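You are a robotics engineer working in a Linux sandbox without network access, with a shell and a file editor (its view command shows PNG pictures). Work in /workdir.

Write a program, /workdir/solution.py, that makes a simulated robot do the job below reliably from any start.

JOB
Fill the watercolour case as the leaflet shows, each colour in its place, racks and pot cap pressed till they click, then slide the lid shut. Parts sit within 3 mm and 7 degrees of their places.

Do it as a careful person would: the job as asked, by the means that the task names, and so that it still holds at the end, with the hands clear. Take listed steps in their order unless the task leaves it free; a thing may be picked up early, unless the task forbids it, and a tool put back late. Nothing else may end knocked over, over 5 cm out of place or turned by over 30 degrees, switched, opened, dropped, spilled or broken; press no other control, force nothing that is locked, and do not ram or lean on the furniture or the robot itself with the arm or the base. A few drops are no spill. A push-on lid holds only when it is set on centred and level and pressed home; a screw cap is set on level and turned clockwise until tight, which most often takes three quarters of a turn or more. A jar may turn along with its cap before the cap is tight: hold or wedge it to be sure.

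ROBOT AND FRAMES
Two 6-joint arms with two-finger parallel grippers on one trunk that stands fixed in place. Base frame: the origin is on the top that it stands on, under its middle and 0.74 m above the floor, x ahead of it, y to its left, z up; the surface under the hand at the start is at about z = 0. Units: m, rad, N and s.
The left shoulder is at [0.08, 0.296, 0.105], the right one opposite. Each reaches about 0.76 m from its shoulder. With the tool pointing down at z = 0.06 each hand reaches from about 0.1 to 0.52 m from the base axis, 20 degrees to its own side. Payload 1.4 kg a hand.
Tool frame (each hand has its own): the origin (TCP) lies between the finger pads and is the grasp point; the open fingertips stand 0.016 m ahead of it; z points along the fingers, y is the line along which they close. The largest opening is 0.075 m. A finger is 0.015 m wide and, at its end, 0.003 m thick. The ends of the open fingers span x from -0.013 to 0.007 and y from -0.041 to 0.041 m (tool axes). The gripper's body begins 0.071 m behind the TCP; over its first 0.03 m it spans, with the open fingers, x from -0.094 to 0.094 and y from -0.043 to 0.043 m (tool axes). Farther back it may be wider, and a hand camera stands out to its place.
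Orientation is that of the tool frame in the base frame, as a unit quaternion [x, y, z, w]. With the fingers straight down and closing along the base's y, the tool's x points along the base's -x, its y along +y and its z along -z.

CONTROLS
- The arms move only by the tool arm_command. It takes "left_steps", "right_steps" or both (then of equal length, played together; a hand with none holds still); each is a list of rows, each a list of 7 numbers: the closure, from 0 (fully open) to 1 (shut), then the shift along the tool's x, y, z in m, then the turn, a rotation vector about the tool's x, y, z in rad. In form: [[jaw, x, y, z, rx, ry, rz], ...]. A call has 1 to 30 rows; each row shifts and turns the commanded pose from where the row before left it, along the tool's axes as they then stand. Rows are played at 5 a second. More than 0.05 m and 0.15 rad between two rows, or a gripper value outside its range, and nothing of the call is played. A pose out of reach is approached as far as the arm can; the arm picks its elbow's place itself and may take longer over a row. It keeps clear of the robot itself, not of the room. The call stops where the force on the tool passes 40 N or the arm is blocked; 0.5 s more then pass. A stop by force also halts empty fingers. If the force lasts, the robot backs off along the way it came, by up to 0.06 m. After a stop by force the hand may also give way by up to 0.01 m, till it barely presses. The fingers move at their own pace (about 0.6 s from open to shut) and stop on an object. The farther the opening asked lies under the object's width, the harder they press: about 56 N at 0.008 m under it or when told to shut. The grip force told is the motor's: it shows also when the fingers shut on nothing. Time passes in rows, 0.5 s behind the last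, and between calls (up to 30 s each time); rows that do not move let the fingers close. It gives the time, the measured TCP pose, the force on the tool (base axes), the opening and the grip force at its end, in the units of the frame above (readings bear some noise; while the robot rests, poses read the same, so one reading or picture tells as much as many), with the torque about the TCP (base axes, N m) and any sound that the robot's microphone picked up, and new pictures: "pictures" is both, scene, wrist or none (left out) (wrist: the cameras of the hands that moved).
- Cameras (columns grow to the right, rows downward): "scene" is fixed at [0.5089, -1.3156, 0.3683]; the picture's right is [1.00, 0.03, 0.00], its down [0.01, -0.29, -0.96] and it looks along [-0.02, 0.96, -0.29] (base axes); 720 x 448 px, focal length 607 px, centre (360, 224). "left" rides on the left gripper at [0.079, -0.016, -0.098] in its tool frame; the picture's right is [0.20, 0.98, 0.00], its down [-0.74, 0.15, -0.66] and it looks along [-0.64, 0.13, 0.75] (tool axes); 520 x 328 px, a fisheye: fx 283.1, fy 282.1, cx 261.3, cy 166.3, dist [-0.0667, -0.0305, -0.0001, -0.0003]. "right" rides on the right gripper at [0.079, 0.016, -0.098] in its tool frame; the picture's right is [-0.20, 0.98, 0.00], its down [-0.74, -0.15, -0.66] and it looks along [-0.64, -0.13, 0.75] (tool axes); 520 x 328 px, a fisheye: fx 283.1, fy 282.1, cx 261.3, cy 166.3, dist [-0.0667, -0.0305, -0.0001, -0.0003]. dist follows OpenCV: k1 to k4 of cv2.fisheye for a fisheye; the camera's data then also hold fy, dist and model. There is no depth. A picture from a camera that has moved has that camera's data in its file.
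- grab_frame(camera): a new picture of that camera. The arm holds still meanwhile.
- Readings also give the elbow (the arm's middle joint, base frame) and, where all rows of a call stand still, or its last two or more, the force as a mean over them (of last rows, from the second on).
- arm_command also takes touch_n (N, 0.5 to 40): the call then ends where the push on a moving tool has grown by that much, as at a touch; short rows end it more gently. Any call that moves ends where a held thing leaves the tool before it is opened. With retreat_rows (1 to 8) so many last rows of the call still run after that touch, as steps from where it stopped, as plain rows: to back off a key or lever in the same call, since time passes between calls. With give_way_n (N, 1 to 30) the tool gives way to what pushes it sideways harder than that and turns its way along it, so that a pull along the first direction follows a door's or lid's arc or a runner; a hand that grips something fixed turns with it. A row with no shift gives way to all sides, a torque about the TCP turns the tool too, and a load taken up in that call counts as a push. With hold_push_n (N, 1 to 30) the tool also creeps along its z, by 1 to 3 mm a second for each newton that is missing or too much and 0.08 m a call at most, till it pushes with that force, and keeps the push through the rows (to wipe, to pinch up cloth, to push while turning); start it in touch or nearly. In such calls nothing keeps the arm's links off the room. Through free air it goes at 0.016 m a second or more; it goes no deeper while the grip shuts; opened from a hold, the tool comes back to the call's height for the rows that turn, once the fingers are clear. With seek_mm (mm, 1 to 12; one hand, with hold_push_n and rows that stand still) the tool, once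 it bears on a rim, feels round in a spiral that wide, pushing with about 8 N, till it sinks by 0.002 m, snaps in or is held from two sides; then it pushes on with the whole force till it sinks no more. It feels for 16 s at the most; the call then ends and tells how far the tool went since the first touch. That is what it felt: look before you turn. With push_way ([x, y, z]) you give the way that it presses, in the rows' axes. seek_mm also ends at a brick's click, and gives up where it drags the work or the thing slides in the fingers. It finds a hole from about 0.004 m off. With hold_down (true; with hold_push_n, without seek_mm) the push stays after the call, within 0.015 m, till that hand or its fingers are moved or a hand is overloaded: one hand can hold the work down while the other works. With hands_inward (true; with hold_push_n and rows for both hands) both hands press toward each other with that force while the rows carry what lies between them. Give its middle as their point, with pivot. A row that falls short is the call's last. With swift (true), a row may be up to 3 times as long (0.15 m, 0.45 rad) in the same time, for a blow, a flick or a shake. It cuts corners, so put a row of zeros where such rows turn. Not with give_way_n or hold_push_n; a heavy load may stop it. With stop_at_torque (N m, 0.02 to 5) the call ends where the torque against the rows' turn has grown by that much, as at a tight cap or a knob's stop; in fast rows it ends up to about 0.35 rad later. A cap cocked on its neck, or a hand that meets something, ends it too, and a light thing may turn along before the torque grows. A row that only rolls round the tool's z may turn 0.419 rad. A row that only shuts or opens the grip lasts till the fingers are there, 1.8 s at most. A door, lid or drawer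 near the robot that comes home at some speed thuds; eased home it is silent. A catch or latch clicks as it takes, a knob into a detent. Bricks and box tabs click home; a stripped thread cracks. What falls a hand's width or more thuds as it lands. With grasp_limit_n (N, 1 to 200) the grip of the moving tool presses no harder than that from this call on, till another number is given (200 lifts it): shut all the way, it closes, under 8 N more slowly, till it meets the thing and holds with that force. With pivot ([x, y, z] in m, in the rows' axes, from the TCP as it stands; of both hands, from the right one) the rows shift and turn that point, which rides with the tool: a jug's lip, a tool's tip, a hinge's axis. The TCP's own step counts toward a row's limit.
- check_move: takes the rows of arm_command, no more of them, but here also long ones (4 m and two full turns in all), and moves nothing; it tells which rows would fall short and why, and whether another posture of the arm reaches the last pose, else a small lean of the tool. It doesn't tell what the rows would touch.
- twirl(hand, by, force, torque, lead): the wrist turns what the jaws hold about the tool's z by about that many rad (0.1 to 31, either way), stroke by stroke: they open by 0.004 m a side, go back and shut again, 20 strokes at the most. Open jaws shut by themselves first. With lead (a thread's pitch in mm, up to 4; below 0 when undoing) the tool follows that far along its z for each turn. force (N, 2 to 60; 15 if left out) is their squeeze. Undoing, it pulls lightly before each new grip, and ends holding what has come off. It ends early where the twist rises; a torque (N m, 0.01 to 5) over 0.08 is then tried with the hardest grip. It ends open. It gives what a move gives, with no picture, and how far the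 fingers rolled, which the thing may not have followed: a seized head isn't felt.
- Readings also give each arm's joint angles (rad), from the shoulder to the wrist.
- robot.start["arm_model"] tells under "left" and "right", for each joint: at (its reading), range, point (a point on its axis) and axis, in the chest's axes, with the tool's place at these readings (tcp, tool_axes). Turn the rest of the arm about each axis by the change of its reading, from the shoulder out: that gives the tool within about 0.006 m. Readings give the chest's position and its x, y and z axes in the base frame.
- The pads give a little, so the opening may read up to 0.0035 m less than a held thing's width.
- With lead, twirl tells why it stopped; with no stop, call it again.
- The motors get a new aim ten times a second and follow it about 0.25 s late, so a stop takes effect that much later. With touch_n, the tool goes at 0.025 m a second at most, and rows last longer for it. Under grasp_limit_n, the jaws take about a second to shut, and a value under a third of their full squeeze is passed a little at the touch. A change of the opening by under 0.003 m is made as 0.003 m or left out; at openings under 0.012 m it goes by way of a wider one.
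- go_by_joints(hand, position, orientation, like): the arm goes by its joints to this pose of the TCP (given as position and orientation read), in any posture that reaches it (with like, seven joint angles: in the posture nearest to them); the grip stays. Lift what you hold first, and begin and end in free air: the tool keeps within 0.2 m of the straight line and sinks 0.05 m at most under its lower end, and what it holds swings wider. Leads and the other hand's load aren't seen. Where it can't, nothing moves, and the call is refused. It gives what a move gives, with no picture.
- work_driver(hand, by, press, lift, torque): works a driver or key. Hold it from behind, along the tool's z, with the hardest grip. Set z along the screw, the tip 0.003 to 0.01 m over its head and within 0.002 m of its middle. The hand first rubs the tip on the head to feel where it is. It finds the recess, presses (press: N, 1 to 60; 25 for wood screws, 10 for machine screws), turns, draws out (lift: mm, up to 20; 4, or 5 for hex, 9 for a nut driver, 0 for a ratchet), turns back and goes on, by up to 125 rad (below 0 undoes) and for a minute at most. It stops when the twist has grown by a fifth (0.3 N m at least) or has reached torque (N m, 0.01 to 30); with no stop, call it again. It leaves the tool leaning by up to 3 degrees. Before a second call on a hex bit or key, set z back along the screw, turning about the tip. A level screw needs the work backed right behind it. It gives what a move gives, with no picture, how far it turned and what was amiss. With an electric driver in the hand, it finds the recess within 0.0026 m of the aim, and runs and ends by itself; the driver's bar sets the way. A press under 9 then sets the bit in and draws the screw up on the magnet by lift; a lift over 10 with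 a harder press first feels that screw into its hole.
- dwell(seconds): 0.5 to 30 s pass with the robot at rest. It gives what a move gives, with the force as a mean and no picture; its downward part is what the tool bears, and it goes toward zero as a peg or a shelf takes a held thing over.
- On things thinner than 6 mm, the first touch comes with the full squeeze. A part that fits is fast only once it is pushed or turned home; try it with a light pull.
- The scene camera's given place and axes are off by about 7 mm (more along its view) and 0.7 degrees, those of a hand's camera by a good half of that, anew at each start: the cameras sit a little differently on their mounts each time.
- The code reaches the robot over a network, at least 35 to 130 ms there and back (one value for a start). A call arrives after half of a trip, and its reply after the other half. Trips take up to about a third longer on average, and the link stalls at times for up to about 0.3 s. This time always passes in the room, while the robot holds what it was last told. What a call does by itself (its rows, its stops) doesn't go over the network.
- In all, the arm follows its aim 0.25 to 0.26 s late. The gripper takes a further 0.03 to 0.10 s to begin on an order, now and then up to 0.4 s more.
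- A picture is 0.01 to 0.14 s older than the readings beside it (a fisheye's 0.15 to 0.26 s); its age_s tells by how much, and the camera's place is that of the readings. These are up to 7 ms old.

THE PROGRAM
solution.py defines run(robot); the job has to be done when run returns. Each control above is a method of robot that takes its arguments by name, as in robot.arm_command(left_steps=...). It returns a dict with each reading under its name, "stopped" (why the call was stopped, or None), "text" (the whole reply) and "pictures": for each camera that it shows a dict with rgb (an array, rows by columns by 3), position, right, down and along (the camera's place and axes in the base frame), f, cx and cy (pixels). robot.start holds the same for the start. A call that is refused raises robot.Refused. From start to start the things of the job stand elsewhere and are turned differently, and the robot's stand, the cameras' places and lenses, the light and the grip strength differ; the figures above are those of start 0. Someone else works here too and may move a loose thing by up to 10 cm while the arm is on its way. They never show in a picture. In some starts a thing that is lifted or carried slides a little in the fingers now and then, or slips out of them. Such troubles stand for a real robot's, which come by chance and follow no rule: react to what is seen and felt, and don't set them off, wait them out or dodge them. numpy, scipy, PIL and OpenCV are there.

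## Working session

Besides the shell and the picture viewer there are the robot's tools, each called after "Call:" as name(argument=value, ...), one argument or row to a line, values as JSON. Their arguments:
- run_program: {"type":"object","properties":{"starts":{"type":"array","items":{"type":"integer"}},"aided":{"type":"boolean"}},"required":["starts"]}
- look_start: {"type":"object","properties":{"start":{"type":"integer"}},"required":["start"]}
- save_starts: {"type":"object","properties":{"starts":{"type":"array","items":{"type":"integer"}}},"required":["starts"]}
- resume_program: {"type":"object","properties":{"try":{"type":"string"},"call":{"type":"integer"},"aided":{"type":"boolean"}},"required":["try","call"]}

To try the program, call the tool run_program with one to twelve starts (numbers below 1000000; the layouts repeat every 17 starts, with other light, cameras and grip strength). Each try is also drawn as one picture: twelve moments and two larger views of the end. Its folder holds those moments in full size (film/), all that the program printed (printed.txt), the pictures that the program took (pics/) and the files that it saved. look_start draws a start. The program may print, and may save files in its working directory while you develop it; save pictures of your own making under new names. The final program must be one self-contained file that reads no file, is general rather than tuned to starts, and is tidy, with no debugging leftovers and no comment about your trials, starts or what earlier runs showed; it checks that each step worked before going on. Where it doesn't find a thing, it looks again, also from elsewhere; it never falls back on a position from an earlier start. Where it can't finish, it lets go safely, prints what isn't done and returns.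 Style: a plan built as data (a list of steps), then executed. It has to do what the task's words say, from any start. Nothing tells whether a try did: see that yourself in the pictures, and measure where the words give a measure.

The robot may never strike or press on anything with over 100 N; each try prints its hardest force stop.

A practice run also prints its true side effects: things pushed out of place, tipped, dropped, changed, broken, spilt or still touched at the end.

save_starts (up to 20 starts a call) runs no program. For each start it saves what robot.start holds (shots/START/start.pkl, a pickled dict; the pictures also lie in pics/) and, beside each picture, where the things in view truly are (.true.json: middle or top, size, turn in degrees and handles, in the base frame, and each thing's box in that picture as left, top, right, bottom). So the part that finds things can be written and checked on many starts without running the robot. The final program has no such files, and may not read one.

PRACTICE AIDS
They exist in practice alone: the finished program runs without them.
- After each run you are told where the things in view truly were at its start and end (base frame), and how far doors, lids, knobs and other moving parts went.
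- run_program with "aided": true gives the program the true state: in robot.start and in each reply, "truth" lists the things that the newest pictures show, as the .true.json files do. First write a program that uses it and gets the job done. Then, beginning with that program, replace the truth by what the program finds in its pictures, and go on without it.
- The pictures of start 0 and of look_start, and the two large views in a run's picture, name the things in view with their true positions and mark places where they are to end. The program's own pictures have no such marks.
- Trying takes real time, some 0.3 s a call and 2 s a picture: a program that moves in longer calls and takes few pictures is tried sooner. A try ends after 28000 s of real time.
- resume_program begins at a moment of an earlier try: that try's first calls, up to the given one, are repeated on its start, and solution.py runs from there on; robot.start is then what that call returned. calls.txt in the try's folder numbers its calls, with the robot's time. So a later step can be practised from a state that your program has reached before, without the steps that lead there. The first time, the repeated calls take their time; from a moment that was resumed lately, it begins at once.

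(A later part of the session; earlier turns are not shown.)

```bash
cd /workdir && cat src/g_room.py && cat t125.py && cat dl.py
```

```text
# ---------------------------------------------------------------- the room and ways through it

WALL = 0.17
SLATS = [((13, y - 4, 0), (113, y + 4, 14)) for y in (75, -75)]
BRUSH_RESTS = [((-57, y - 3, 0), (-39, y + 3, 13.5)) for y in (55, -48)]
PRONGS = [((x - 2, y - 3, 0), (x + 2, y + 3, 20)) for x in (-55, -41) for y in (55, -48)]
FORKS = [((x - 3, -7.5, 0), (x + 3, 7.5, 34)) for x in (-110, 26.5)]
UPRIGHT, FOLDED, TUCKED = np.array([[0, -0.15, 1.7, 1.3, 0, 0], [0, -0.75, 2.15, 1.2, 0, 0], [0, -0.72, 1.2, 1.4, 0, 0]])
HEADROOM = 0.02


def posture(reach, height, tilt):
    """The angles that hold the tool so far out and up, tilted outward by so many degrees."""
    return inverse(0.105 * UP, shift(reach, 0, height) @ rot_y(-tilt * DEG) @ DOWN)


def moved(arm, q, way):
    """Angles near q that shift the tool by about a way."""
    J = jacobian(arm.root, q, forward(arm.root, q)[:3, 3]) * np.array([1, 1, 1, 0.15, 0.15, 0.15])[:, None]
    q = q + J.T @ np.linalg.solve(J @ J.T + 0.0005 * np.eye(6), np.r_[way, 0, 0, 0])
    return np.clip(q, JOINT_LOW + arm.bend(q) + 0.02, JOINT_HIGH + arm.bend(q) - 0.02)


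class Room:
    """What is known to stand where, and how clear of it an arm stays."""

    def __init__(self, arms, bench):
        self.arms, self.bench = arms, bench
        self.leaflet, self.leaflet_doubt = bench, (0.035, 0.15)
        self.wall = WALL - 0.02     # till the bench has been measured
        self.boards, self.case, self.parts = [], None, []
        self.mishaps = []       # the tool's poses at troubles, to be shunned
        self.phantoms = []      # the kinds and places of parts that a close look didn't find
        self.lost = []          # parts as they were last seen, that haven't turned up since
        self.carried = []       # parts that have been in a hand
        self.random = np.random.default_rng(0)

    def other(self, arm):
        return self.arms[1 - self.arms.index(arm)]

    def bodies(self, arm, q):
        """Balls round the parts of the robot that may stand in the way of an arm's camera."""
        return np.vstack([MAST_BALLS, arm_balls(arm.root, q)[0], self.other(arm).balls()])

    def look(self, arm):
        return arm.look(self.bodies(arm, arm.q))

    def put_case(self, T):
        self.case.T = level(T)
        for part in self.parts:
            if part.seat is not None:
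                part.T = self.case.T @ part.seat

    def missing(self, kind):
        return kind.count - sum(part.kind is kind for part in self.parts)

    def vacant(self, part):
        """Whether a part could be where it seems to be, and not in another one or in a wall of the case."""
        others = [other for other in self.parts if other.kind is not LID_KIND
                  and not (other.kind is HOLDERS.get(part.kind) and other.seat is not None)]
        balls = placed(inv(self.case.T) @ part.T, part.kind.balls)
        depth = max((balls[:, 3] - box_distance(balls[:, :3], *MM * np.array(wall))).max() for wall in CASE_WALLS[:4])
        return depth < 0.0035 and not any(part.overlaps(other) for other in others)

    def name_paints(self):
        for pan, name in match_paints(self.parts)[0].items():
            pan.colour = name

    def behind_walls(self, points, eye):
        return behind(apply(inv(self.case.T), points), apply(inv(self.case.T), eye), CASE_WALLS[:4])

    def ground(self, points, soft=0.001, grow=0.0):
        """The height of the table or board under points."""
        half = MM * np.array(BOARD_SIZE) + grow
        beside = [box_distance(apply(inv(board.T), points)[..., :2], -half, half) for board in self.boards]
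        return MM * BOARD_HEIGHT * ramp(np.min(beside, 0), soft, -soft)

    def furniture(self):
        """The boards and the case as boxes: a pose, and a low and a high corner in mm."""
        if self.case is None:
            return [(self.bench, (-600, -750, 0), (0, 750, CASE_HEIGHT))]
        return ([(board.T, *board.kind.boxes[0]) for board in self.boards]
                + [(self.boards[1].T, *box) for box in SLATS + BRUSH_RESTS]
                + [(self.case.T, *box) for box in CASE_WALLS + FORKS])

    def boxes(self, skip=()):
        prongs = [(board.T, *box) for board in self.boards[1:] for box in PRONGS]
        return self.furniture() + prongs + [(part.T, *box) for part in self.parts if part not in skip for box in part.kind.boxes]

    def support(self, points, grow):
        """The height of what lies under points, loose parts aside, with each thing grown a little."""
        heights = np.zeros(len(points))
        for T, low, high in self.furniture() + [(part.T, *part.kind.boxes[0]) for part in self.parts if part.seat is not None]:
            over = box_distance(apply(inv(T), points)[:, :2], MM * np.array(low[:2]), MM * np.array(high[:2])) < grow
            heights[over] = np.maximum(heights[over], T[2, 3] + MM * high[2])
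        return heights

    def settled(self, kind, T, grow=0.0):
        """The pose in which a part comes to rest if let down from the level pose T."""
        points = apply(T, kind.surface)
        points = points[points[:, 2] < points[:, 2].min() + 0.0008]
        support = self.support(points, grow)
        middle, slope = apply(T, kind.middle), np.zeros(2)
        for step in (0.07, 0.012, 0.002):
            slopes = slope + step * np.c_[(*combinations(around(6, 1), around(6, 1)),)]
            lifts = (support - points[:, 2] - slopes @ (points - middle)[:, :2].T).max(1)
            best = (lifts + 0.0005 * norm(slopes)).argmin()
            slope = slopes[best]
        return pose(middle + lifts[best] * UP) @ rot((slope[1], -slope[0], 0)) @ pose(-middle) @ T

    def low_gap(self, balls, boxes):
        """The gap between balls and the table with these boxes on it, as far as it is small."""
        gaps = balls[..., 2] - balls[..., 3]
        low = gaps < MM * CASE_HEIGHT + 2 * HEADROOM
        near, least = balls[low], gaps[low]
        for T, *corners in boxes if len(near) else ():
            corners = MM * np.array(corners)
            centre, size = apply(T, corners.mean(0)), norm(corners[1] - corners[0]) / 2 + 2 * HEADROOM
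            close = norm(near[:, :2] - centre[:2]) - near[:, 3] < size
            gap = box_distance(apply(inv(T), near[close, :3]), *corners) - near[close, 3]
            least[close] = np.minimum(least[close], gap)
        gaps[low] = least
        return gaps.min(-1)

    def plan_gap(self, poses, outline, boxes):
        """Seen from above, how far an outline at each pose stays from boxes, the robot, the leaflet and the table's edge."""
        depth, width = np.array(self.leaflet_doubt) / MM
        boxes = boxes + [(pose(arm.root), *upright(*FOOT / MM)) for arm in self.arms] + [(np.eye(4), *upright(70, 70, 0))]
        boxes.append((self.leaflet, (-depth, -LEAFLET_WIDTH - width, 0), (300, LEAFLET_WIDTH + width, 0)))
        gaps, size = np.full(len(poses), 2 * HEADROOM), norm(outline).max() + 2 * HEADROOM
        for T, low, high, sign in [(*box, 1) for box in boxes] + [(self.bench, (-570, -700), (WALL / MM, 700), -1)]:
            def gap(points):
                return sign * box_distance(points[..., :2], MM * np.array(low[:2]), MM * np.array(high[:2]))
            near = (gaps > -0.03) & (gap(apply(inv(T), poses[:, :3, 3])) < size)
            gaps[near] = np.minimum(gaps[near], in_batches(lambda some: gap(apply(inv(T) @ some, outline)).min(-1), poses[near], 1000))
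        return gaps

    def high_gap(self, balls):
        """The gap between balls and the leaflet, the wall and the camera mast."""
        x, y, z = np.moveaxis(apply(inv(self.leaflet), balls[..., :3]), -1, 0)
        (back, top), (depth, width) = MM * np.array(LEAFLET_TOP), self.leaflet_doubt
        leaflet = np.max([(z * back - x * top) / np.hypot(back, top) - depth, np.abs(y) - MM * LEAFLET_WIDTH - width, z - top - depth], 0)
        wall = self.wall - apply(inv(self.bench), balls[..., :3])[..., 0]
        return np.minimum((np.minimum(leaflet, wall) - balls[..., 3]).min(-1), ball_gap(balls, MAST_BALLS))

    def clearance(self, arm, q, gap, load=None, boxes=None, planning=False):
        """How clear of everything an arm is at each of the angles q, with load as balls in the tool frame."""
        upper, fore, tool = arm_balls(arm.root, q)
        balls = hand_balls(arm.side, gap) if load is None else np.vstack([load, hand_balls(arm.side, gap)])
        hand = placed(tool, balls)
        whole = np.concatenate([hand[..., ::2, :], hand[..., -1:, :], fore, upper[..., 3:, :]], -2)
        other = self.other(arm)
        other = other.outline(self.parked(other) if planning else other.q)
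        return np.min([self.low_gap(np.concatenate([hand, fore[..., -2:, :]], -2), self.boxes([arm.held]) if boxes is None else boxes),
                       self.high_gap(whole), ball_gap(whole, other) - 0.035,
                       2 * arm.self_gap(q, gap), 0.7 * arm.slack(q)], 0)

    def way_out(self, arm, q, length):
        """The shift of the tool, upward or aslant, that gets an arm clearest from some angles."""
        ways = length * unit(UP + np.vstack([0 * UP, *apply(rot_z(np.arange(8) * np.pi / 4), np.outer((0.5, 1.2), (1, 0, 0)))]))
        paths = np.array([np.linspace(q, moved(arm, q, way), 7) for way in ways])
        gaps = np.minimum(self.clearance(arm, paths, arm.gap, arm.load), np.linspace(0.004, 0.03, 7))
        return ways[(gaps.mean(1) + 0.008 * ways[:, 2] / length).argmax()]

    def route(self, arm, goal):
        """Angles that lead to goal with headroom, which is less only near the ends; short steps where it is small."""
        start, random = arm.q, self.random
        gap = max(arm.gap, arm.opening)
        boxes = self.boxes([arm.held]) + [(self.bench, (-600, -750, 0), (0, 750, CASE_HEIGHT - 15))]    # the case may be anywhere

        def paced(vias):
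            path = [start, *vias, goal]
            legs = [np.linspace(a, b, 3 + int(40 * np.abs(a - b) @ (0.7, 0.6, 0.5, 0.3, 0.3, 0.15))) for a, b in zip(path, path[1:])]
            q = np.vstack(legs)
            if arm.slack(q).min() < min(0.01, arm.slack(start)):
                return None
            gaps = self.clearance(arm, q, gap, arm.load, boxes)
            needed = [gaps[end] - 0.002 + 0.03 * np.abs(q - q[end]).max(1) for end in (0, -1)]
            if np.any(gaps < np.minimum(np.min(needed, 0), HEADROOM)):
                return None
            poses = forward(arm.root, q)
            steps = between(poses[:-1], poses[1:])
            lengths = np.max([norm(steps[:, :3]), 0.3 * norm(steps[:, 3:]), 0.3 * np.abs(np.diff(q, axis=0)).max(1)], 0)
            rows = np.r_[0, np.cumsum(lengths / np.clip(0.8 * gaps[1:], 0.01, 0.037))]
            return np.transpose([np.interp(np.linspace(0, rows[-1], int(rows[-1]) + 2)[1:], rows, angles) for angles in q.T])

        def folded(q, like):
            return np.r_[q[0], like[1:5], q[5]]

        tries = [[]]
        for way in [height * UP for height in (0.02, 0.045, 0.08, 0.13)] + [self.way_out(arm, start, 0.05)]:
            a, b = moved(arm, start, way), moved(arm, goal, way)
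            tries += [[a], [b], [a, b]]
        ends = [(start, goal), [moved(arm, q, self.way_out(arm, q, 0.06)) for q in (start, goal)]]
        for like in (posture(0.3, 0.17, 8), posture(0.17, 0.16, 5), FOLDED, TUCKED):
            for first, last in ends:
                a, b = folded(first, like), folded(last, like)
                tries += [[first, *vias, last] for vias in ([a], [b], [a, b])]
        for count in [1] * 30 + [2] * 120 + [3] * 60:
            yaws = np.sort(random.uniform(min(start[0], goal[0]) - 0.6, max(start[0], goal[0]) + 0.6, count))
            first, last = ends[random.integers(2)]
            tries.append([first, *(np.r_[yaw, random.choice([FOLDED, TUCKED, posture(random.uniform(0.16, 0.4), 0.17, 8)])[1:5],
                                         random.choice([start[5], goal[5], random.uniform(-2, 2)])]
                                   for yaw in yaws[::1 if goal[0] > start[0] else -1]), last])
        for vias in tries:
            if (path := paced(vias)) is not None:
                return path
        raise Shortfall(f"the {arm.name} arm has no free way")

    def travel(self, arm, goal, **options):
        for last_try in (False, False, True):
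            with suppress(() if last_try else Shortfall):
                arm.sync()
                return arm.follow(self.route(arm, goal), **options)

    def parked(self, arm):
        """The angles that turn an arm away from the other one, folded over its base if there is little room."""
        yaws = np.outer(arm.side * np.array([1.5, 1.8, 2.1, 2.4, 1.1, 0.7, 0.3, 0, -0.4, -0.8]), np.eye(6)[0])
        goals = np.vstack([UPRIGHT + yaws[:5], TUCKED + yaws])
        return goals[np.argmax([min(self.high_gap(arm.outline(q)), 4 * HEADROOM) + 0.05 * q[1] for q in goals])]
# t125.py RUN ck a-b [c-d case views] [radius]: replay find_parts of a search
from dl import *
import os
w=loadck(sys.argv[1],sys.argv[2]);room=w.room;V,_=views_of(sys.argv[1]);lib.note=lambda *a:None
def rng(s): a,b=map(int,s.split('-'));return [v for c,v in V.items() if a<=c<=b]
views=rng(sys.argv[3]);cv=w.aligned(rng(sys.argv[4])) if len(sys.argv)>4 else []
R=float(os.environ.get("R",.17));middle=w.busy.tool[:3,3]
P=bench_points(room,whole=True);P=P[norm(P[:,:2]-middle[:2])<R+.07]
known=[p for p in room.parts if p.seat is not None or norm((p.middle-middle)[:2])>R];room.parts=list(known);t=time.time()
find_parts(room,views,P,cv,.35)
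print(len(views),len(cv),'%.0fs'%(time.time()-t),' '.join('%s(%.0f %.0f %.0f t%.0f s%.2f)'%(p.colour or p.kind.name,*p.middle/MM,tilt_of(p.T)/DEG,p.score) for p in room.parts[len(known):]))
# load a checkpoint offline
from vw import *
import lib,types
def loadck(run,name):
    class U(pickle.Unpickler):
        def persistent_load(s,n): return None if n=='SPY' else getattr(lib,n)
    w=U(open(rundir(run)+'/ck_%s.pkl'%name,'rb')).load()[1]
    if w.room and not hasattr(w.room,'carried'): w.room.carried=[Part(k,np.eye(4)) for k in KINDS]
    return w
def mm(x): return '[%.1f %.1f %.1f | %.1f %.1f %.1f]'%(*(x[:3]/MM),*(x[3:]/DEG))
lib.note=lambda *a:print(*[mm(x) if isinstance(x,np.ndarray) and x.shape==(6,) else x for x in a])
```

```bash
cd /workdir && ./build.sh && (python3 t125.py 069_start202 t2 412-437 438-449; R=.3 python3 t125.py 069_start202 t5 789-813 814-825; python3 t125.py 069_start203 t3 956-980 981-992) 2>&1 | tail; W=170 ./ev.sh 069_start206 400 720 | head -70
```

```text
8 4 12s brown(265 -199 13 t1 s0.66) blue(247 -66 13 t1 s0.60) pink(348 -136 13 t0 s0.52) black(406 -283 19 t2 s0.46)
8 4 11s brown(265 -199 13 t0 s0.59) teal(120 -180 13 t0 s0.55) black(168 -71 13 t1 s0.49) blue(247 -66 13 t0 s0.48)
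8 4 1s cap(347 -302 34 t36 s0.93)
400 spot pan [0.55] [-3.3 -1.4 -0.3 | 0.1 0.2 -2.4] tilt 91
403 gap 29.0 51.1 [ 0.2 -0.6  0.3]
407 held [0.73, 0.76, 0.76] 62 [-3.0 -0.1 -0.2 | 0.3 -0.3 -0.7] gap 29.0
413 spot pan [0.38] [-6.2 0.1 -0.9 | -0.0 0.0 1.3] tilt 0
413 TROUBLE brown pan the pan is not where it was t0 625s
460 search 10 views; found [(brown, (0.6))] 18
466   again [(lid, (0.93)), (brush, (0.77)), (cap, (0.58)), (well, (0.84)), (well, (0.75)), (pot, (0.65)), (black, (0.67)), (brown, (0.6))] 18
466 STEP brown pan
466 == brown pan left True cost 0.2 r 0.48 tilt 13>15 w 30 c 0.0
472 spot pan brown [0.67, 0.55] [-3.2 1.3 1.5 | 2.3 -0.5 -1.1] tilt 17
474 spot pan brown [0.67] [-4.5 -0.1 2.3 | 4.5 -1.2 2.1] tilt 14
477 gap 0.0 35.4 [ 0.  -0.9  0.4]
477 TROUBLE brown pan the pan was not gripped t1 694s
607 search 38 views; found [(lid, (0.94)), (brush, (0.59)), (cap, (0.52)), (well, (0.83)), (well, (0.79)), (pot, (0.68)), (black, (0.67)), (pan, (0.5))] 18
625   again [(lid, (0.94)), (brush, (0.64)), (well, (0.87)), (well, (0.83)), (pot, (0.6)), (black, (0.7)), (pan, (0.5))] 17
625 STEP brown pan
625 == brown pan right False cost 0.6 r 0.31 tilt 32>40 w 20 c 0.0
628 spot pan [0.52, 0.57, 0.46] [-9.2 -7.8 8.2 | -30.6 1.7 -12.4] tilt 151
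628 replan gap 7.2 [-9.2 -7.8 -0.8 | -30.6 1.7 -12.4]
628 == brown pan right False cost 0.5 r 0.29 tilt 32>30 w 20 c 0.0
631 spot pan [0.77, 0.54] [9.2 -2.1 2.5 | -3.1 -2.7 2.1] tilt 148
634 spot pan [0.38] [-1.4 0.1 -0.1 | 1.0 0.4 0.1] tilt 149
636 gap 5.8 51.6 [1.3 3.4 0.5]
636 TROUBLE brown pan the pan was not gripped t2 1015s
681 search 9 views; found [(cap, (0.4)), (brown, (0.64))] 18
695   again [(lid, (0.94)), (brush, (0.64)), (well, (0.87)), (well, (0.83)), (pot, (0.6)), (black, (0.7)), (cap, (0.49)), (brown, (0.51))] 18
695 STEP brown pan
695 == brown pan right False cost 0.2 r 0.33 tilt 8>8 w 20 c 0.0
698 spot pan brown [0.44, 0.15] [-4.6 16.6 -10.8 | -8.2 0.6 0.1] tilt 7
698   colour brown brown 11.8 [6.1 5.1 4.1]
700 spot pan brown [0.44] [-0.3 1.4 -2.8 | -1.7 0.9 0.0] tilt 6
703 gap 0.0 39.6 [-0.5  0.   0.5]
703 TROUBLE brown pan the pan was not gripped t3 1269s
```

```bash
cd /workdir && python3 t133.py pan 201:343 203:444 206:413 207:380 207:430 209:248 209:304 209:433 209:620 209:666 209:837 209:1734 209:1771 209:1911 210:634 210:665 2>&1 | tail -20
```

```text
(no output)
```

View /workdir/pics/a.png

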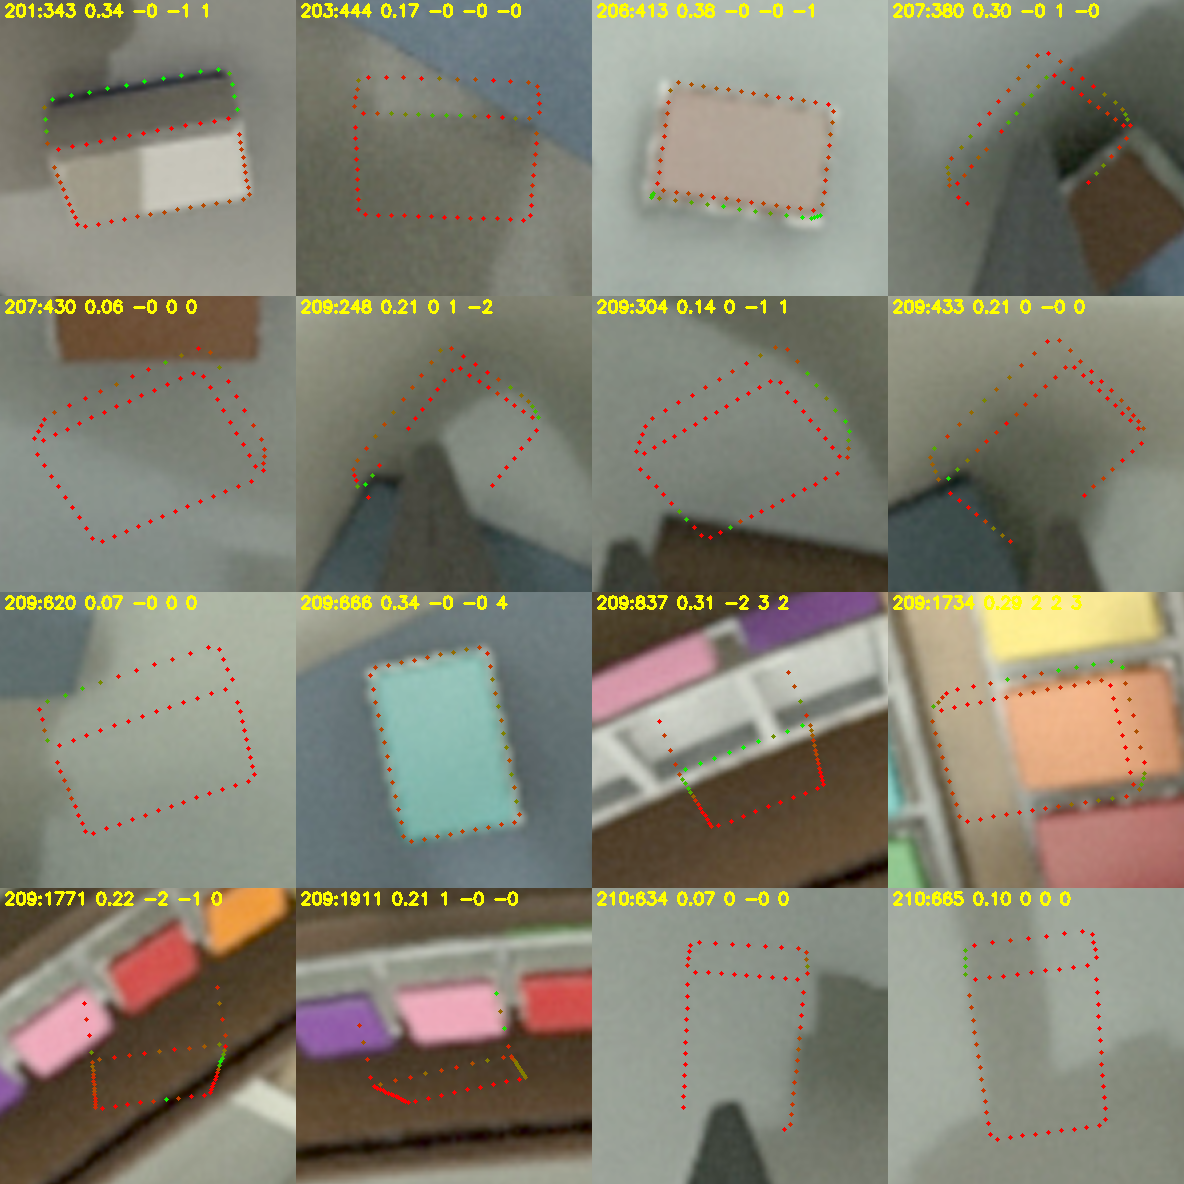

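```bash
cd /workdir && cat t133.py t130.py; grep -n "def fit" -A75 src/b_vision.py
```

```text
from vw import *
D=pickle.load(open('/tmp/spots_%s.pkl'%sys.argv[1],'rb'));kind=KN[sys.argv[1]];ims=[];S=4
for a in sys.argv[2:]:
    r,c=a.split(':');d=[d for d in D if d['run'].endswith(r) and d['call']==int(c)][-1];v,T=d['view'],d['T']
    f=close_fit(v,kind,kind.wire,T,np.diag([.003,.003,.002,.004,.004,.05])**2,(6,4,2.5));T=f.T;mv=(T-d["T"])[:3,3]/MM
    w=kind.wire(apply(inv(T),v.eye),T[2,:3]);P=apply(T,w[:,:3]);px=v.project(P);t=unit(v.project(P+1e-4*w[:,3:6]@T[:3,:3].T)-px);n=t[:,::-1]*(1,-1)
    o,s=edge_strength(v,px,n,w[:,6],3.5,v.blocked,paint_at(v,kind,T));wt=(s*np.exp(-.5*o**2)).max(1)
    im=canvas(v,S,.6)
    for p,x,ok in zip(px,wt,v.sees(px)):
        if ok: cv2.circle(im,tuple(((p+.5)*S).astype(int)),2,(0,int(255*x),int(255*(1-x))),-1)
    im=crop(im,v,apply(T,kind.middle),37,S).copy() if norm(px.max(0)-px.min(0))<85 else cv2.resize(crop(im,v,apply(T,kind.middle),60,S),(296,296),interpolation=cv2.INTER_AREA)
    cv2.putText(im,a+" %.2f %.0f %.0f %.0f"%(f.score,*mv),(4,16),0,.55,(0,255,255),2);ims.append(im)
sheet(ims,4)
# collect spot views of a kind: t130.py kind globs
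from vw import *
import re
k=sys.argv[1];out=[]
for d in sorted(sum((glob.glob('runs/'+g+'*') for g in sys.argv[2:]),[])):
    try: V,_=views_of(d)
    except Exception: continue
    for l in open(d+'/notes.txt'):
        m=re.match(r"(\d+) spot (%s) (\w+) \[(.*?)\] \[(.*?)\]"%k,l)
        if not m or int(m[1]) not in V: continue
        c=int(m[1]);v=V[c]
        s=max(float(x.strip("' ")) for x in m[4].split(','))
        step=np.array([float(x) for x in m[5].replace('|','').split()])*np.r_[[MM]*3,[DEG]*3]
        Ts=[T for kk,T,col in v.e['parts'] if kk==k and str(col)==m[3]]
        if not Ts: continue
        T0=min(Ts,key=lambda T:norm(T[:3,3]-v.tool[:3,3]))
        v._tone=None;e=v.e;v.e={x:e[x] for x in ('parts','case','held','hold','call')}
        out.append(dict(run=d[5:],call=c,view=v,T0=T0,T=nudge(T0,step),score=s,colour=m[3]))
pickle.dump(out,open('/tmp/spots_%s.pkl'%k,'wb'));print(len(out))
402:def fit(view, wire_of, T, spread, reaches=(8, 5, 3, 2), paint=None, blocked=None, hidden=None, start=None):
403-    """The pose near T at which a wire lies on the picture's edges.
404-
405-    spread holds the doubt in T as six deviations or as a covariance, both for a nudge.
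406-    """
407-    blocked = view.blocked if blocked is None else blocked
408-    prior = np.diag(1 / np.square(spread)) if np.ndim(spread) == 1 else np.linalg.inv(spread)
409-    now = T if start is None else start
410-    for reach in np.repeat(reaches, 2):
411-        wire = wire_of(apply(inv(now), view.eye), now[2, :3])
412-        points = apply(now, wire[:, :3])
413-        pixels = view.project(points)
414-        shown = view.sees(pixels, blocked)
415-        if hidden is not None:
416-            shown &= ~hidden(points, view.eye)
417-        if shown.sum() < 6:
418-            return Fit(now, 0.0, 0, np.zeros((6, 6)))
419-        wire, points, pixels = wire[shown], points[shown], pixels[shown]
420-        slopes = np.stack([view.project(points + 1e-5 * e) - pixels for e in np.eye(3)], 2) / 1e-5
421-        tangents = unit(np.einsum("nij,nj->ni", slopes, wire[:, 3:6] @ now[:3, :3].T))
422-        normals = tangents[:, ::-1] * (1, -1)
423-        across = np.einsum("ni,nij->nj", normals, slopes)
424-        J = np.c_[across, np.cross(points - now[:3, 3], across)]
425-        offsets, strengths = edge_strength(view, pixels, normals, wire[:, 6], reach + 1, blocked, paint)
426-        step, rows, moved = np.zeros(6), np.arange(len(J)), between(T, now)
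427-        for _ in range(5):
428-            misses = offsets - (J @ step)[:, None]
429-            weights = strengths * np.exp(-0.5 * (misses / (reach / 2.5)) ** 2)
430-            best = weights.argmax(1)
431-            weight = weights[rows, best] / (0.3 + 0.1 * reach) ** 2
432-            info = J.T @ (J * weight[:, None])
433-            step = np.linalg.solve(info + prior, J.T @ (weight * offsets[rows, best]) - prior @ moved)
434-        now = nudge(now, step)
435-    return Fit(now, float(weights[rows, best].mean()), len(J), info)
436-
437-
```

```bash
cd /workdir && grep -n "def edge_strength" -B3 -A48 src/b_vision.py; grep -n "def pan_wire" -A32 src/*.py | cut -d- -f3- | cut -c1-200; grep -n "PAINTED\|BRIGHT" src/b_vision.py | head; grep -n "def box_wire" -A28 src/*.py | cut -d- -f3- | cut -c1-200
```

```text
357-    info: np.ndarray    # what the picture alone tells about a nudge of T
358-
359-
360:def edge_strength(view, pixels, normals, looks, reach, blocked, paint):
361-    """Edges of the right look across each sample: their offsets in pixels and strengths, 0 to 1."""
362-    coarse = max(1.0, reach / 8)
363-    steps = np.arange(-reach - 2.5 * coarse, reach + 2.6 * coarse, 0.5 * coarse)
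364-    line = pixels[:, None] + steps[:, None] * normals[:, None]
365-    along = normals[:, None, ::-1] * (1.3, -1.3)
366-    profile = sum(sample(view.tone, line + k * along, cv2.INTER_CUBIC) for k in (-1, 0, 1)) / 3
367-    profile = np.maximum(profile, 1)
368-    change = profile[:, 5:-3] - profile[:, 3:-5]
369-    grey = profile.mean(2)
370-    inner, outer = profile[:, 8:], profile[:, :-8]
371-    size, rise = norm(change) / np.sqrt(3), change.mean(2)
372-    strength, trust = size.copy(), np.ones_like(size)
373-    for look in np.unique(looks):
374-        rows = looks == look
375-        if look in (BRIGHT, DARK):
376-            strength[rows] = rise[rows] * (1 if look == BRIGHT else -1)
377-        elif look == LINE:
378-            ridge = grey[rows, 4:-4] - 0.5 * (grey[rows, 8:] + grey[rows, :-8])
379-            sides = grey[rows, 4:-4] - np.maximum(grey[rows, 8:], grey[rows, :-8])
380-            strength[rows], trust[rows] = ridge, ramp(sides / np.maximum(ridge, 0.01), -0.3, 0.3)
381-        elif look == PAINTED and paint is not None:
382-            like = likeness(inner[rows], paint)
383-            trust[rows] = like * np.maximum(ramp(like - likeness(outer[rows], paint), 0.05, 0.4), 0.3)
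384-        elif look == BLUE:
385-            blue = -warmth(inner[rows])
386-            strength[rows] += 0.7 * (warmth(profile[rows, 2:-6]) - warmth(profile[rows, 6:-2]))
387-            trust[rows] = ramp(blue, 0.25, 0.55) * ramp(blue + warmth(outer[rows]), 0.02, 0.18)
388-        elif look == ON_WHITE:
389-            strength[rows] = 0.7 * (profile[rows, 3:-5].min(2) - profile[rows, 5:-3].min(2))
390-        elif look in (WARM, COOL):
391-            mask = ramp((1 if look == WARM else -1) * warmth(profile[rows]), 0.1, 0.35)
392-            strength[rows] = 2 * (mask[:, 5:-3] - mask[:, 3:-5])
393-    free = view.sees(line, blocked)
394-    free = free[:, 2:-6] & free[:, 6:-2]
395-    before, here, after = strength[:, :-2], strength[:, 1:-1], strength[:, 2:]
396-    peak = (here > before) & (here >= after) & (here > 0.06) & free[:, 1:-1]
397-    offsets = steps[5:-5] + 0.25 * coarse * (before - after) / np.minimum(before - 2 * here + after, -1e-9)
398-    here = np.maximum(here, 0)
399-    return np.where(peak, offsets, 0), peak * trust[:, 1:-1] * here ** 2 / (here ** 2 + 0.2 ** 2)
400-
401-
402-def fit(view, wire_of, T, spread, reaches=(8, 5, 3, 2), paint=None, blocked=None, hidden=None, start=None):
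403-    """The pose near T at which a wire lies on the picture's edges.
404-
405-    spread holds the doubt in T as six deviations or as a covariance, both for a nudge.
406-    """
407-    blocked = view.blocked if blocked is None else blocked
408-    prior = np.diag(1 / np.square(spread)) if np.ndim(spread) == 1 else np.linalg.inv(spread)
src/b_vision.py:223:def pan_wire(eye, up=UP):
    """The paint's outline and the edges of the white body, whichever way up the pan lies."""
    wires, paint_shown = [], eye[2] > MM * PAINT[2] + 0.15 * norm(eye)
    if paint_shown:
        wires.append(silhouette(*PAINT[:2], PAN_BODY[2], PAINT[2], eye, PAINTED, 2.2))
        wires[0][facing(wires[0], eye, 0.25), 6] = ON_WHITE
    half = np.array(PAN_BODY) / (1, 1, 2)
    middle = half * UP
    shown = {(axis, sign): sign * (eye[axis] / MM - middle[axis]) > half[axis] + 0.06 * norm(eye) / MM
             for axis in range(3) for sign in (1, -1)}
    for (axis, sign), visible in shown.items():
        if not visible or (axis, sign) == (2, 1):
            continue
        normal, u = sign * np.eye(3)[axis], np.eye(3)[(axis + 1) % 3]
        for out in (u, np.cross(normal, u), -u, -np.cross(normal, u)):
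            other = (int(np.argmax(np.abs(out))), int(round(out.sum())))
            along, spot = np.cross(normal, out) * half, middle + (normal + out) * half
            if normal @ up > 0.7:
                wires.append(edge(spot - along, spot + along, BRIGHT, 2.2))
                if other == (2, 1) and not paint_shown:
                    spot = (normal + UP) * PAINT
                    wires.append(edge(spot - 0.9 * along, spot + 0.9 * along, ANY, 2.2))
            elif not shown[other] and other != (2, 1):
                wires.append(edge(spot - along, spot + along, ANY, 3))
    return np.vstack(wires)


RACK, CELL, CELL_PITCH, CELL_FLOOR = (61.5, 18.5, 10), (10.6, 15.6), 24, 2


def rack_top():
    cells = [loop(rectangle(*CELL, RACK[2], CELL_PITCH * i)[::-1], BRIGHT, 3.5) for i in range(-2, 3)]
    return np.vstack([loop(rectangle(*RACK), BRIGHT, 3)] + cells)
102:ANY, BRIGHT, DARK, LINE, PAINTED, ON_WHITE, WARM, COOL, BLUE = range(9)
183:    return np.vstack([edge(*line) for line in lines] + [edge(*line, BRIGHT) for line in floor]
217:    return loop(leaflet_corners(), BRIGHT, 8)
227:        wires.append(silhouette(*PAINT[:2], PAN_BODY[2], PAINT[2], eye, PAINTED, 2.2))
241:                wires.append(edge(spot - along, spot + along, BRIGHT, 2.2))
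254:    cells = [loop(rectangle(*CELL, RACK[2], CELL_PITCH * i)[::-1], BRIGHT, 3.5) for i in range(-2, 3)]
255:    return np.vstack([loop(rectangle(*RACK), BRIGHT, 3)] + cells)
288:    mouth = ring(WELL_MOUTH, WELL[1], BRIGHT) * (1, 1, 1, -1, -1, -1, 1)
289:    return np.vstack([cylinder_wire(*WELL, eye, BRIGHT)] + [mouth] * bool(eye[2] > 0.3 * norm(eye)))
309:    return np.vstack([edge(butt - side, neck - side, PAINTED), edge(neck + side, butt + side, PAINTED),
```

```bash
cd /workdir && cat > t140.py <<'E'
from vw import *
D=pickle.load(open('/tmp/spots_pan.pkl','rb'))
s=np.array([d['score'] for d in D]);print(len(s),np.histogram(s,[0,.2,.25,.3,.35,.4,.45,.5,.6,.7,1])[0])
print([(d['run'][-3:],d['call'],d['score']) for d in D if .26<d['score']<.47])
E
python3 t140.py; grep -n "^PAN_BODY\|^PAINT\b\|PAINT =" src/*.py; grep -n "def likeness" -A6 src/b_vision.py; grep -n "def silhouette" -A14 src/*.py | cut -c1-190;  W=150 ./ev.sh 069_start209 230 900 | grep -v "held\|OFF\|SITS\|gap " | head -70
```

```text
409 [  8   5   4   4   3   7   7  33  93 245]
[('200', 483, 0.32), ('201', 343, 0.34), ('202', 407, 0.41), ('202', 1214, 0.44), ('202', 1262, 0.38), ('202', 2052, 0.42), ('206', 413, 0.38), ('206', 634, 0.38), ('206', 698, 0.44), ('206', 700, 0.44), ('206', 852, 0.45), ('207', 380, 0.28), ('209', 666, 0.34), ('209', 795, 0.45), ('209', 837, 0.27), ('209', 883, 0.42), ('209', 886, 0.45), ('209', 1025, 0.42), ('209', 2110, 0.3)]
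src/b_vision.py:220:PAN_BODY, PAINT = (10, 15, 10.7), (9.5, 14.5, 13.3)
91:def likeness(tone, colour):
92-    """From 0 to 1, how much pixels look like a colour, lit or in shadow."""
93-    ratio = 2 * np.log(tone / colour)
94-    light, vivid = ratio.mean(-1), np.std(2 * np.log(colour))
95-    return np.exp(-ratio.var(-1) / (2 * (0.12 + 0.35 * vivid) ** 2) - light ** 2 / (2 * (0.55 + 2.5 * vivid + 0.5 * (light < 0)) ** 2))
96-
97-
src/b_vision.py:131:def silhouette(half_x, half_y, low, high, eye, look, step):
src/b_vision.py-132-    """The level edges that outline an upright box: low on the near sides, high on the far ones."""
src/b_vision.py-133-    wire = loop(rectangle(half_x, half_y, high), look, step)
src/b_vision.py-134-    wire[facing(wire, eye), 2] = MM * low
src/b_vision.py-135-    return wire
src/b_vision.py-136-
src/b_vision.py-137-
src/b_vision.py-138-def behind(points, eye, boxes):
src/b_vision.py-139-    """Which points are hidden from the eye by any of the boxes (low, high; mm)."""
src/b_vision.py-140-    way = eye - points
src/b_vision.py-141-    way[np.abs(way) < 1e-9] = 1e-9
src/b_vision.py-142-    hidden = np.zeros(len(points), bool)
src/b_vision.py-143-    for low, high in boxes:
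src/b_vision.py-144-        a, b = (MM * (np.array(low) + 0.2) - points) / way, (MM * (np.array(high) - 0.2) - points) / way
src/b_vision.py-145-        hidden |= np.minimum(np.maximum(a, b).min(1), 1) > np.maximum(np.minimum(a, b).max(1), 0)
239 STEP purple pan s9 357s
239 == drag purple gain 2.3 [-0.  0. 14.] [ 48.  -83.1   0. ] tilt 15
242 spot pan purple [0.79, 0.61, 0.73] [-0.3 1.4 0.6 | -0.3 -1.6 -2.2] tilt 26
242   colour purple purple 1.8 [11.5  9.6 13.7]
245 drawn [ 58.2 -79.8  -0. ] [6.8 -0.1 -4.3 | -0.0 -1.4 0.2] [-1.9  1.2 -1.7]
248 spot pan purple [0.22, 0.20] [-9.2 19.1 -6.1 | 0.0 0.0 -8.5] tilt 0
248 TROUBLE purple pan the pan is not where it was t0 368s
289 search 9 views; found [(purple, (0.77)), (teal, (0.69)), (pan, (0.63))] 18
295   again [(lid, (0.89)), (brush, (0.66)), (cap, (0.74)), (well, (0.81)), (well, (0.72)), (pot, (0.64)), (green, (0.79)), (blue, (0.73)), (black, (0
295 STEP purple pan
295 == drag purple gain 2.3 [ 0. -0. 14.] [ 48.  -83.1   0. ] tilt 15
298 spot pan purple [0.83, 0.83] [0.2 -2.5 -0.2 | -0.3 1.8 0.3] tilt 16
298   colour purple purple 1.9 [ 8.6  6.3 10. ]
301 drawn [ 56.6 -83.1  -0. ] [6.4 -1.1 -2.9 | -0.7 -2.2 0.2] [-3.4  4.8  2.8]
304 spot pan purple [0.13] [14.7 -9.9 1.5 | 0.0 -0.0 15.4] tilt 0
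304 TROUBLE purple pan the pan is not where it was t1 442s
412 search 31 views; found [(lid, (0.91)), (brush, (0.73)), (cap, (0.73)), (well, (0.83)), (well, (0.73)), (pot, (0.58)), (purple, (0.78)), (teal, (0.
424   again [(lid, (0.91)), (brush, (0.73)), (cap, (0.73)), (well, (0.83)), (well, (0.75)), (pot, (0.64)), (black, (0.74)), (green, (0.69)), (blue, (0
424 STEP purple pan
424 == drag purple gain 2.2 [-0. -0. 14.] [ 67.9 -67.9   0. ] tilt 15
427 spot pan purple [0.78, 0.79, 0.69] [-0.8 -0.8 -1.2 | -3.4 -0.0 -1.4] tilt 13
427   colour purple purple 1.6 [12.1  9.6 14.3]
430 drawn [ 75.5 -65.3  -0. ] [5.4 1.3 -3.7 | 0.2 -1.5 0.4] [-3.4 -0.4 -0.7]
433 spot pan purple [0.21, 0.21] [-15.9 8.8 3.9 | 0.0 0.0 26.6] tilt 0
433 TROUBLE purple pan the pan is not where it was t2 653s
473 search 9 views; found [(purple, (0.63)), (pan, (0.53))] 18
485   again [(lid, (0.91)), (brush, (0.73)), (cap, (0.73)), (well, (0.83)), (well, (0.75)), (pot, (0.64)), (black, (0.74)), (green, (0.69)), (blue, (0
485 STEP purple pan
485 == purple pan right False cost 1.8 r 0.11 tilt 15>15 w 30 c 0.6
488 spot pan purple [0.60] [-1.9 2.1 0.7 | -0.1 0.0 -1.1] tilt 0
488   colour purple purple 2.5 [13.1 11.  14.4]
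491 spot pan purple [0.59] [1.9 0.5 -0.1 | -0.1 -0.1 0.3] tilt 0
503 spot pan purple [0.66] [0.8 -2.0 0.2 | 0.1 0.1 -0.1] tilt 0
503   colour purple purple 1.6 [12.6 10.4 14. ]
503 == purple pan right True cost 0.1 r 0.29 tilt 7>8 w 30 c 0.0
507 spot pan purple [0.73] [-1.2 -1.5 -1.5 | -0.0 0.0 0.6] tilt 0
507   colour purple purple 1.0 [11.2  8.  12.9]
510 spot pan purple [0.58] [0.5 1.5 -0.3 | 0.2 0.1 0.7] tilt 0
528 STEP blue pan s10 812s
528 == blue pan right True cost 0.5 r 0.34 tilt 30>30 w 30 c 0.0
532 spot pan blue [0.66] [4.3 1.5 -0.4 | 0.0 0.1 -0.5] tilt 0
532   colour blue blue 1.6 [ 7.8  8.9 13.1]
535 spot pan blue [0.51] [-1.1 0.6 -0.2 | 0.1 0.1 0.1] tilt 0
544 TROUBLE blue pan the blue pan would not go in t3 835s
578 search 7 views; found [(brown, (0.66))] 18
578 == put away tilt 31 lean 0
587 spot pan blue [0.76] [4.1 -4.4 -1.5 | -0.0 0.2 0.1] tilt 0
587   colour blue blue 6.1 [5.4 6.6 9.6]
587 STEP blue pan
587 == blue pan right True cost 0.4 r 0.42 tilt 0>0 w 30 c 0.0
590 spot pan blue [0.76] [-4.9 3.8 -1.2 | -0.0 -0.0 -0.1] tilt 0
590   colour blue blue 0.5 [ 7.9  9.4 15. ]
593 spot pan blue [0.67] [0.1 0.3 -0.1 | 0.1 0.3 0.2] tilt 0
611 STEP teal pan s11 934s
611 == drag teal gain 2.2 [-0.  0. 14.] [-83.1  48.    0. ] tilt 25
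614 spot pan teal [0.85, 0.86] [-6.3 4.7 1.5 | -5.3 0.6 -1.7] tilt 20
614   colour teal teal 0.9 [ 6.5 13.6 14.4]
617 drawn [-86.4  58.   -0. ] [-3.0 8.0 -4.0 | 1.7 0.7 0.3] [ 2.8 -2.6  0. ]
620 spot pan teal [0.08] [-2.2 15.0 -0.2 | -0.0 0.0 21.7] tilt 0
620 TROUBLE teal pan the pan is not where it was t4 948s
645 search 8 views; found [(green, (0.72)), (teal, (0.67))] 18
645 STEP teal pan
645 == teal pan right False cost 0.3 r 0.13 tilt 18>37 w 20 c 0.0
649 spot pan teal [0.63, 0.60] [-1.3 -1.3 5.5 | 0.4 -0.2 0.7] tilt 20
649   colour teal teal 2.4 [ 9.8 14.4 15.1]
652 spot pan teal [0.62] [0.6 1.0 -0.1 | 1.2 -1.0 -0.5] tilt 22
666 spot pan teal [0.34] [0.6 -2.5 3.7 | 0.0 -0.0 -0.5] tilt 0
666 TROUBLE teal pan the pan is not where it was t5 1003s
777 search 32 views; found [(lid, (0.91)), (brush, (0.73)), (cap, (0.73)), (well, (0.82)), (well, (0.75)), (pot, (0.62)), (green, (0.72)), (black, (0.
789   again [(lid, (0.91)), (brush, (0.73)), (cap, (0.73)), (well, (0.82)), (well, (0.79)), (pot, (0.66)), (black, (0.74)), (green, (0.72)), (brown, (
```

```bash
cd /workdir && cat > t141.py <<'E'
# t141.py RUN ck a-b c-d: replay a search and list the candidates
from dl import *
import os
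w=loadck(sys.argv[1],sys.argv[2]);room=w.room;V,_=views_of(sys.argv[1]);lib.note=lambda *a:None
def rng(s): return [v for part in s.split(',') for a,b in [map(int,part.split('-'))] for c,v in V.items() if a<=c<=b]
views=rng(sys.argv[3]);cv=w.aligned(rng(sys.argv[4])) if len(sys.argv)>4 else []
R=float(os.environ.get("R",.17));middle=w.busy.tool[:3,3]
P=bench_points(room,whole=True);P=P[norm(P[:,:2]-middle[:2])<R+.07]
known=[p for p in room.parts if p.seat is not None or norm((p.middle-middle)[:2])>R]
print('before',' '.join('%s(%.0f %.0f %.0f)'%(p.colour or p.kind.name,*p.middle/MM) for p in room.parts if p not in known));room.parts=list(known);t=time.time()
allp=[]
for name in ('resting_part','parts_in_case'):
    def wrap(f,name=name):
        def g(*a):
            r=f(*a);allp.extend((name[:4],p,merit(room,p)) for p in (r if isinstance(r,list) else [r]));return r
        return g
    setattr(lib,name,wrap(getattr(lib,name)))
find_parts(room,views,P,cv,.35)
def s(p):
    pts=apply(p.T,p.kind.surface);return '%s(%.0f %.0f %.0f t%.0f s%.2f sup %.1f)'%(p.colour or p.kind.name,*p.middle/MM,tilt_of(p.T)/DEG,p.score,(pts[:,2]-room.support(pts,0.003)).min()/MM)
print(len(views),len(cv),'%.0fs'%(time.time()-t),' '.join(s(p) for p in room.parts[len(known):]))
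new=room.parts[len(known):];room.parts=list(known)
for n,p,m in sorted(allp,key=lambda x:-x[2])[:int(os.environ.get('N',6))]: print('  ',n,s(p),'m%.2f'%m,room.vacant(p),None if p.tone is None else np.round(p.tone,1))
E
python3 - <<'E'
import sys;sys.argv=['x']
from vw import *
V,_=views_of('069_start206');print([c for c in V if 410<c<700])
E
python3 t141.py 069_start206 t0 414-448 449-460
```

```text
[413, 417, 420, 423, 426, 429, 432, 435, 438, 445, 448, 451, 454, 457, 460, 463, 466, 472, 474, 481, 484, 487, 491, 494, 497, 500, 503, 506, 509, 512, 515, 518, 521, 524, 527, 530, 533, 536, 541, 544, 547, 550, 553, 556, 559, 562, 565, 568, 571, 574, 577, 580, 583, 586, 589, 592, 595, 598, 601, 604, 607, 610, 613, 616, 619, 622, 625, 628, 631, 634, 641, 644, 647, 650, 653, 656, 659, 666, 669, 672, 675, 678, 681, 686, 689, 692, 695, 698]
before pan(137 100 7)
10 4 2s brown(318 -109 33 t19 s0.60 sup -7.5)
   part pan(321 -108 29 t15 s0.73 sup -9.9) m0.64 False [15.2 11.2  8.8]
   part pan(321 -106 27 t14 s0.71 sup -9.8) m0.62 False [15.2 11.2  8.7]
   rest pan(140 98 7 t0 s0.60 sup 0.0) m0.60 True [11.3  9.7  9.1]
   part pan(318 -109 33 t19 s0.70 sup -7.5) m0.60 True [15.4 11.3  8.8]
   part pan(318 -106 31 t12 s0.70 sup -7.6) m0.59 True [15.6 11.4  8.9]
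   rest pan(76 250 7 t0 s0.35 sup -0.0) m0.20 True [9.1 9.2 9.2]
```

```bash
cd /workdir && python3 - <<'E'
from ed import *
sub('src/i_find.py','''    return [part for part in parts for points in [apply(part.T, kind.surface)] if (points[:, 2] - room.support(points, 0.003)).min() < 0.006]
''','''    return list(filter(room.bears, parts))
''')
sub('src/g_room.py','''    def name_paints(self):''','''    def bears(self, part):
        """Whether a part in the case lies on something, and not in a seated pan."""
        points = apply(part.T, part.kind.surface)
        gaps = [box_distance(apply(inv(pan.T), points) - pan.kind.middle, -pan.kind.half, pan.kind.half).min()
                for pan in self.parts if pan.kind is PAN_KIND and pan.seat is not None]
        return min(gaps, default=0) > -0.0035 and (points[:, 2] - self.support(points, 0.003)).min() < 0.006

    def name_paints(self):''')
sub('src/i_find.py','''            for part in sorted(found, key=belief, reverse=True):
                if room.missing(part.kind) and belief(part) > (least if leaning else 0.56) and room.vacant(part):
''','''            for part in sorted(found, key=rank, reverse=True):
                if room.missing(part.kind) and (belief(part) > least if leaning else rank(part) > 0.56) and room.vacant(part):
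''')
sub('src/i_find.py','''    plan_at = plans(views, room.ground, points)
''','''    def rank(part):
        return belief(part) - 0.12 * room.case.covers(part)     # the case is full of edges that deceive

    plan_at = plans(views, room.ground, points)
''')
sub('src/k_handler.py','''        if found.score < (0.4 if reach > 0.005 else 0.22):
''','''        if found.score < (0.22 if reach < 0.005 else 0.33 if kind is PAN_KIND and not room.case.covers(part) else 0.4):
''')
sub('src/k_handler.py','''        if found.score > 0.35:
            part.T = found.T''','''        if found.score > 0.33:
            part.T = found.T''')
E
./build.sh; python3 t141.py 069_start206 t0 414-448 449-460;  python3 t141.py 069_start206 t1 478-595 596-607; python3 t141.py 069_start206 t2 637-669 670-681;  python3 t141.py 069_start203 t3 956-980 981-992; R=.3 python3 t141.py 069_start202 t5 789-813 814-825
```

```text
before pan(137 100 7)
10 4 8s brown(140 98 7 t0 s0.53 sup 0.0)
   rest pan(140 98 7 t0 s0.60 sup 0.0) m0.60 True [11.3  9.7  9.1]
   part pan(340 -63 36 t165 s0.67 sup -2.6) m0.52 True None
   rest pan(14 255 10 t90 s0.40 sup -0.1) m0.40 True [13.8 14.  14.1]
   rest pan(97 249 7 t180 s0.38 sup 0.0) m0.38 True [12.2 12.1 11.9]
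   rest pan(95 214 7 t180 s0.38 sup -0.1) m0.38 True [12.  12.1 12.1]
   rest pan(11 254 10 t90 s0.36 sup -0.1) m0.36 True [14.4 14.6 14.7]
before brown(310 -108 36)
38 4 11s brown(136 100 7 t1 s0.50 sup -0.1)
   rest pan(136 100 7 t1 s0.57 sup -0.1) m0.57 True [11.6  9.7  9. ]
   rest pan(350 -264 15 t100 s0.42 sup -4.9) m0.42 True [11.8 12.1 12.7]
   rest pan(501 -261 13 t180 s0.40 sup -0.2) m0.40 True [12.  11.9 12.1]
   rest pan(377 -293 16 t90 s0.51 sup -8.2) m0.35 True [16.4 15.3 14.2]
   part pan(320 -105 22 t3 s0.76 sup -14.4) m0.34 False [15.  10.8  7. ]
   rest pan(502 -312 13 t180 s0.33 sup -0.3) m0.33 True [12.3 12.3 12.5]
before pan(237 -61 29)
9 4 7s brown(139 99 7 t1 s0.64 sup -0.0)
   rest pan(139 99 7 t1 s0.71 sup -0.0) m0.71 True [10.7  8.6  7.4]
   part pan(319 -111 22 t11 s0.68 sup -15.1) m0.51 False [14.9 10.7  7.8]
   part pan(318 -111 22 t12 s0.68 sup -15.2) m0.50 False [14.9 10.7  7.7]
   part pan(363 -133 45 t4 s0.47 sup -13.5) m0.47 True [8.5 7.  5.6]
   rest pan(361 -295 18 t31 s0.52 sup -4.6) m0.18 True [10.5 11.2 12.1]
   rest pan(365 -258 13 t0 s0.48 sup -0.0) m0.18 True [10.5 11.  11.7]
before 
8 4 1s cap(347 -302 34 t36 s0.93 sup -26.1)
   part cap(347 -302 34 t36 s0.93 sup -26.1) m0.93 True [ 6.6  8.7 12.9]
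   part cap(347 -302 32 t35 s0.78 sup -27.5) m0.78 True [ 6.7  9.  13.2]
   part cap(346 -301 33 t48 s0.61 sup -29.8) m0.61 True [ 7.   9.3 13.6]
   rest cap(490 -511 10 t0 s0.12 sup 0.0) m0.07 True [ 9.4 10.1 11.4]
   rest cap(564 -440 10 t0 s0.07 sup 0.0) m0.02 True [ 9.9 10.7 12.1]
   rest cap(507 -496 10 t0 s0.06 sup 0.0) m-0.00 True [ 9.6 10.4 11.6]
before teal(119 -180 13) black(407 -387 55) brown(265 -198 13)
8 4 10s brown(265 -199 13 t0 s0.59 sup -0.4) teal(120 -180 13 t0 s0.55 sup -0.1) black(168 -71 13 t1 s0.49 sup -0.1) blue(247 -66 13 t0 s0.48 sup -0.0)
   rest pan(265 -199 13 t0 s0.60 sup -0.4) m0.59 True [12.3 10.9 10.4]
   part pan(372 -350 21 t3 s0.77 sup -14.3) m0.59 False [16.4 11.6 10. ]
   part pan(372 -350 21 t3 s0.76 sup -14.7) m0.58 False [16.3 11.5 10. ]
   part pan(372 -350 21 t3 s0.76 sup -14.1) m0.58 False [16.5 11.6 10. ]
   part pan(372 -350 22 t3 s0.76 sup -13.6) m0.58 False [16.6 11.7 10. ]
   rest pan(120 -180 13 t0 s0.55 sup -0.1) m0.55 True [ 7.5 13.7 14.5]
```

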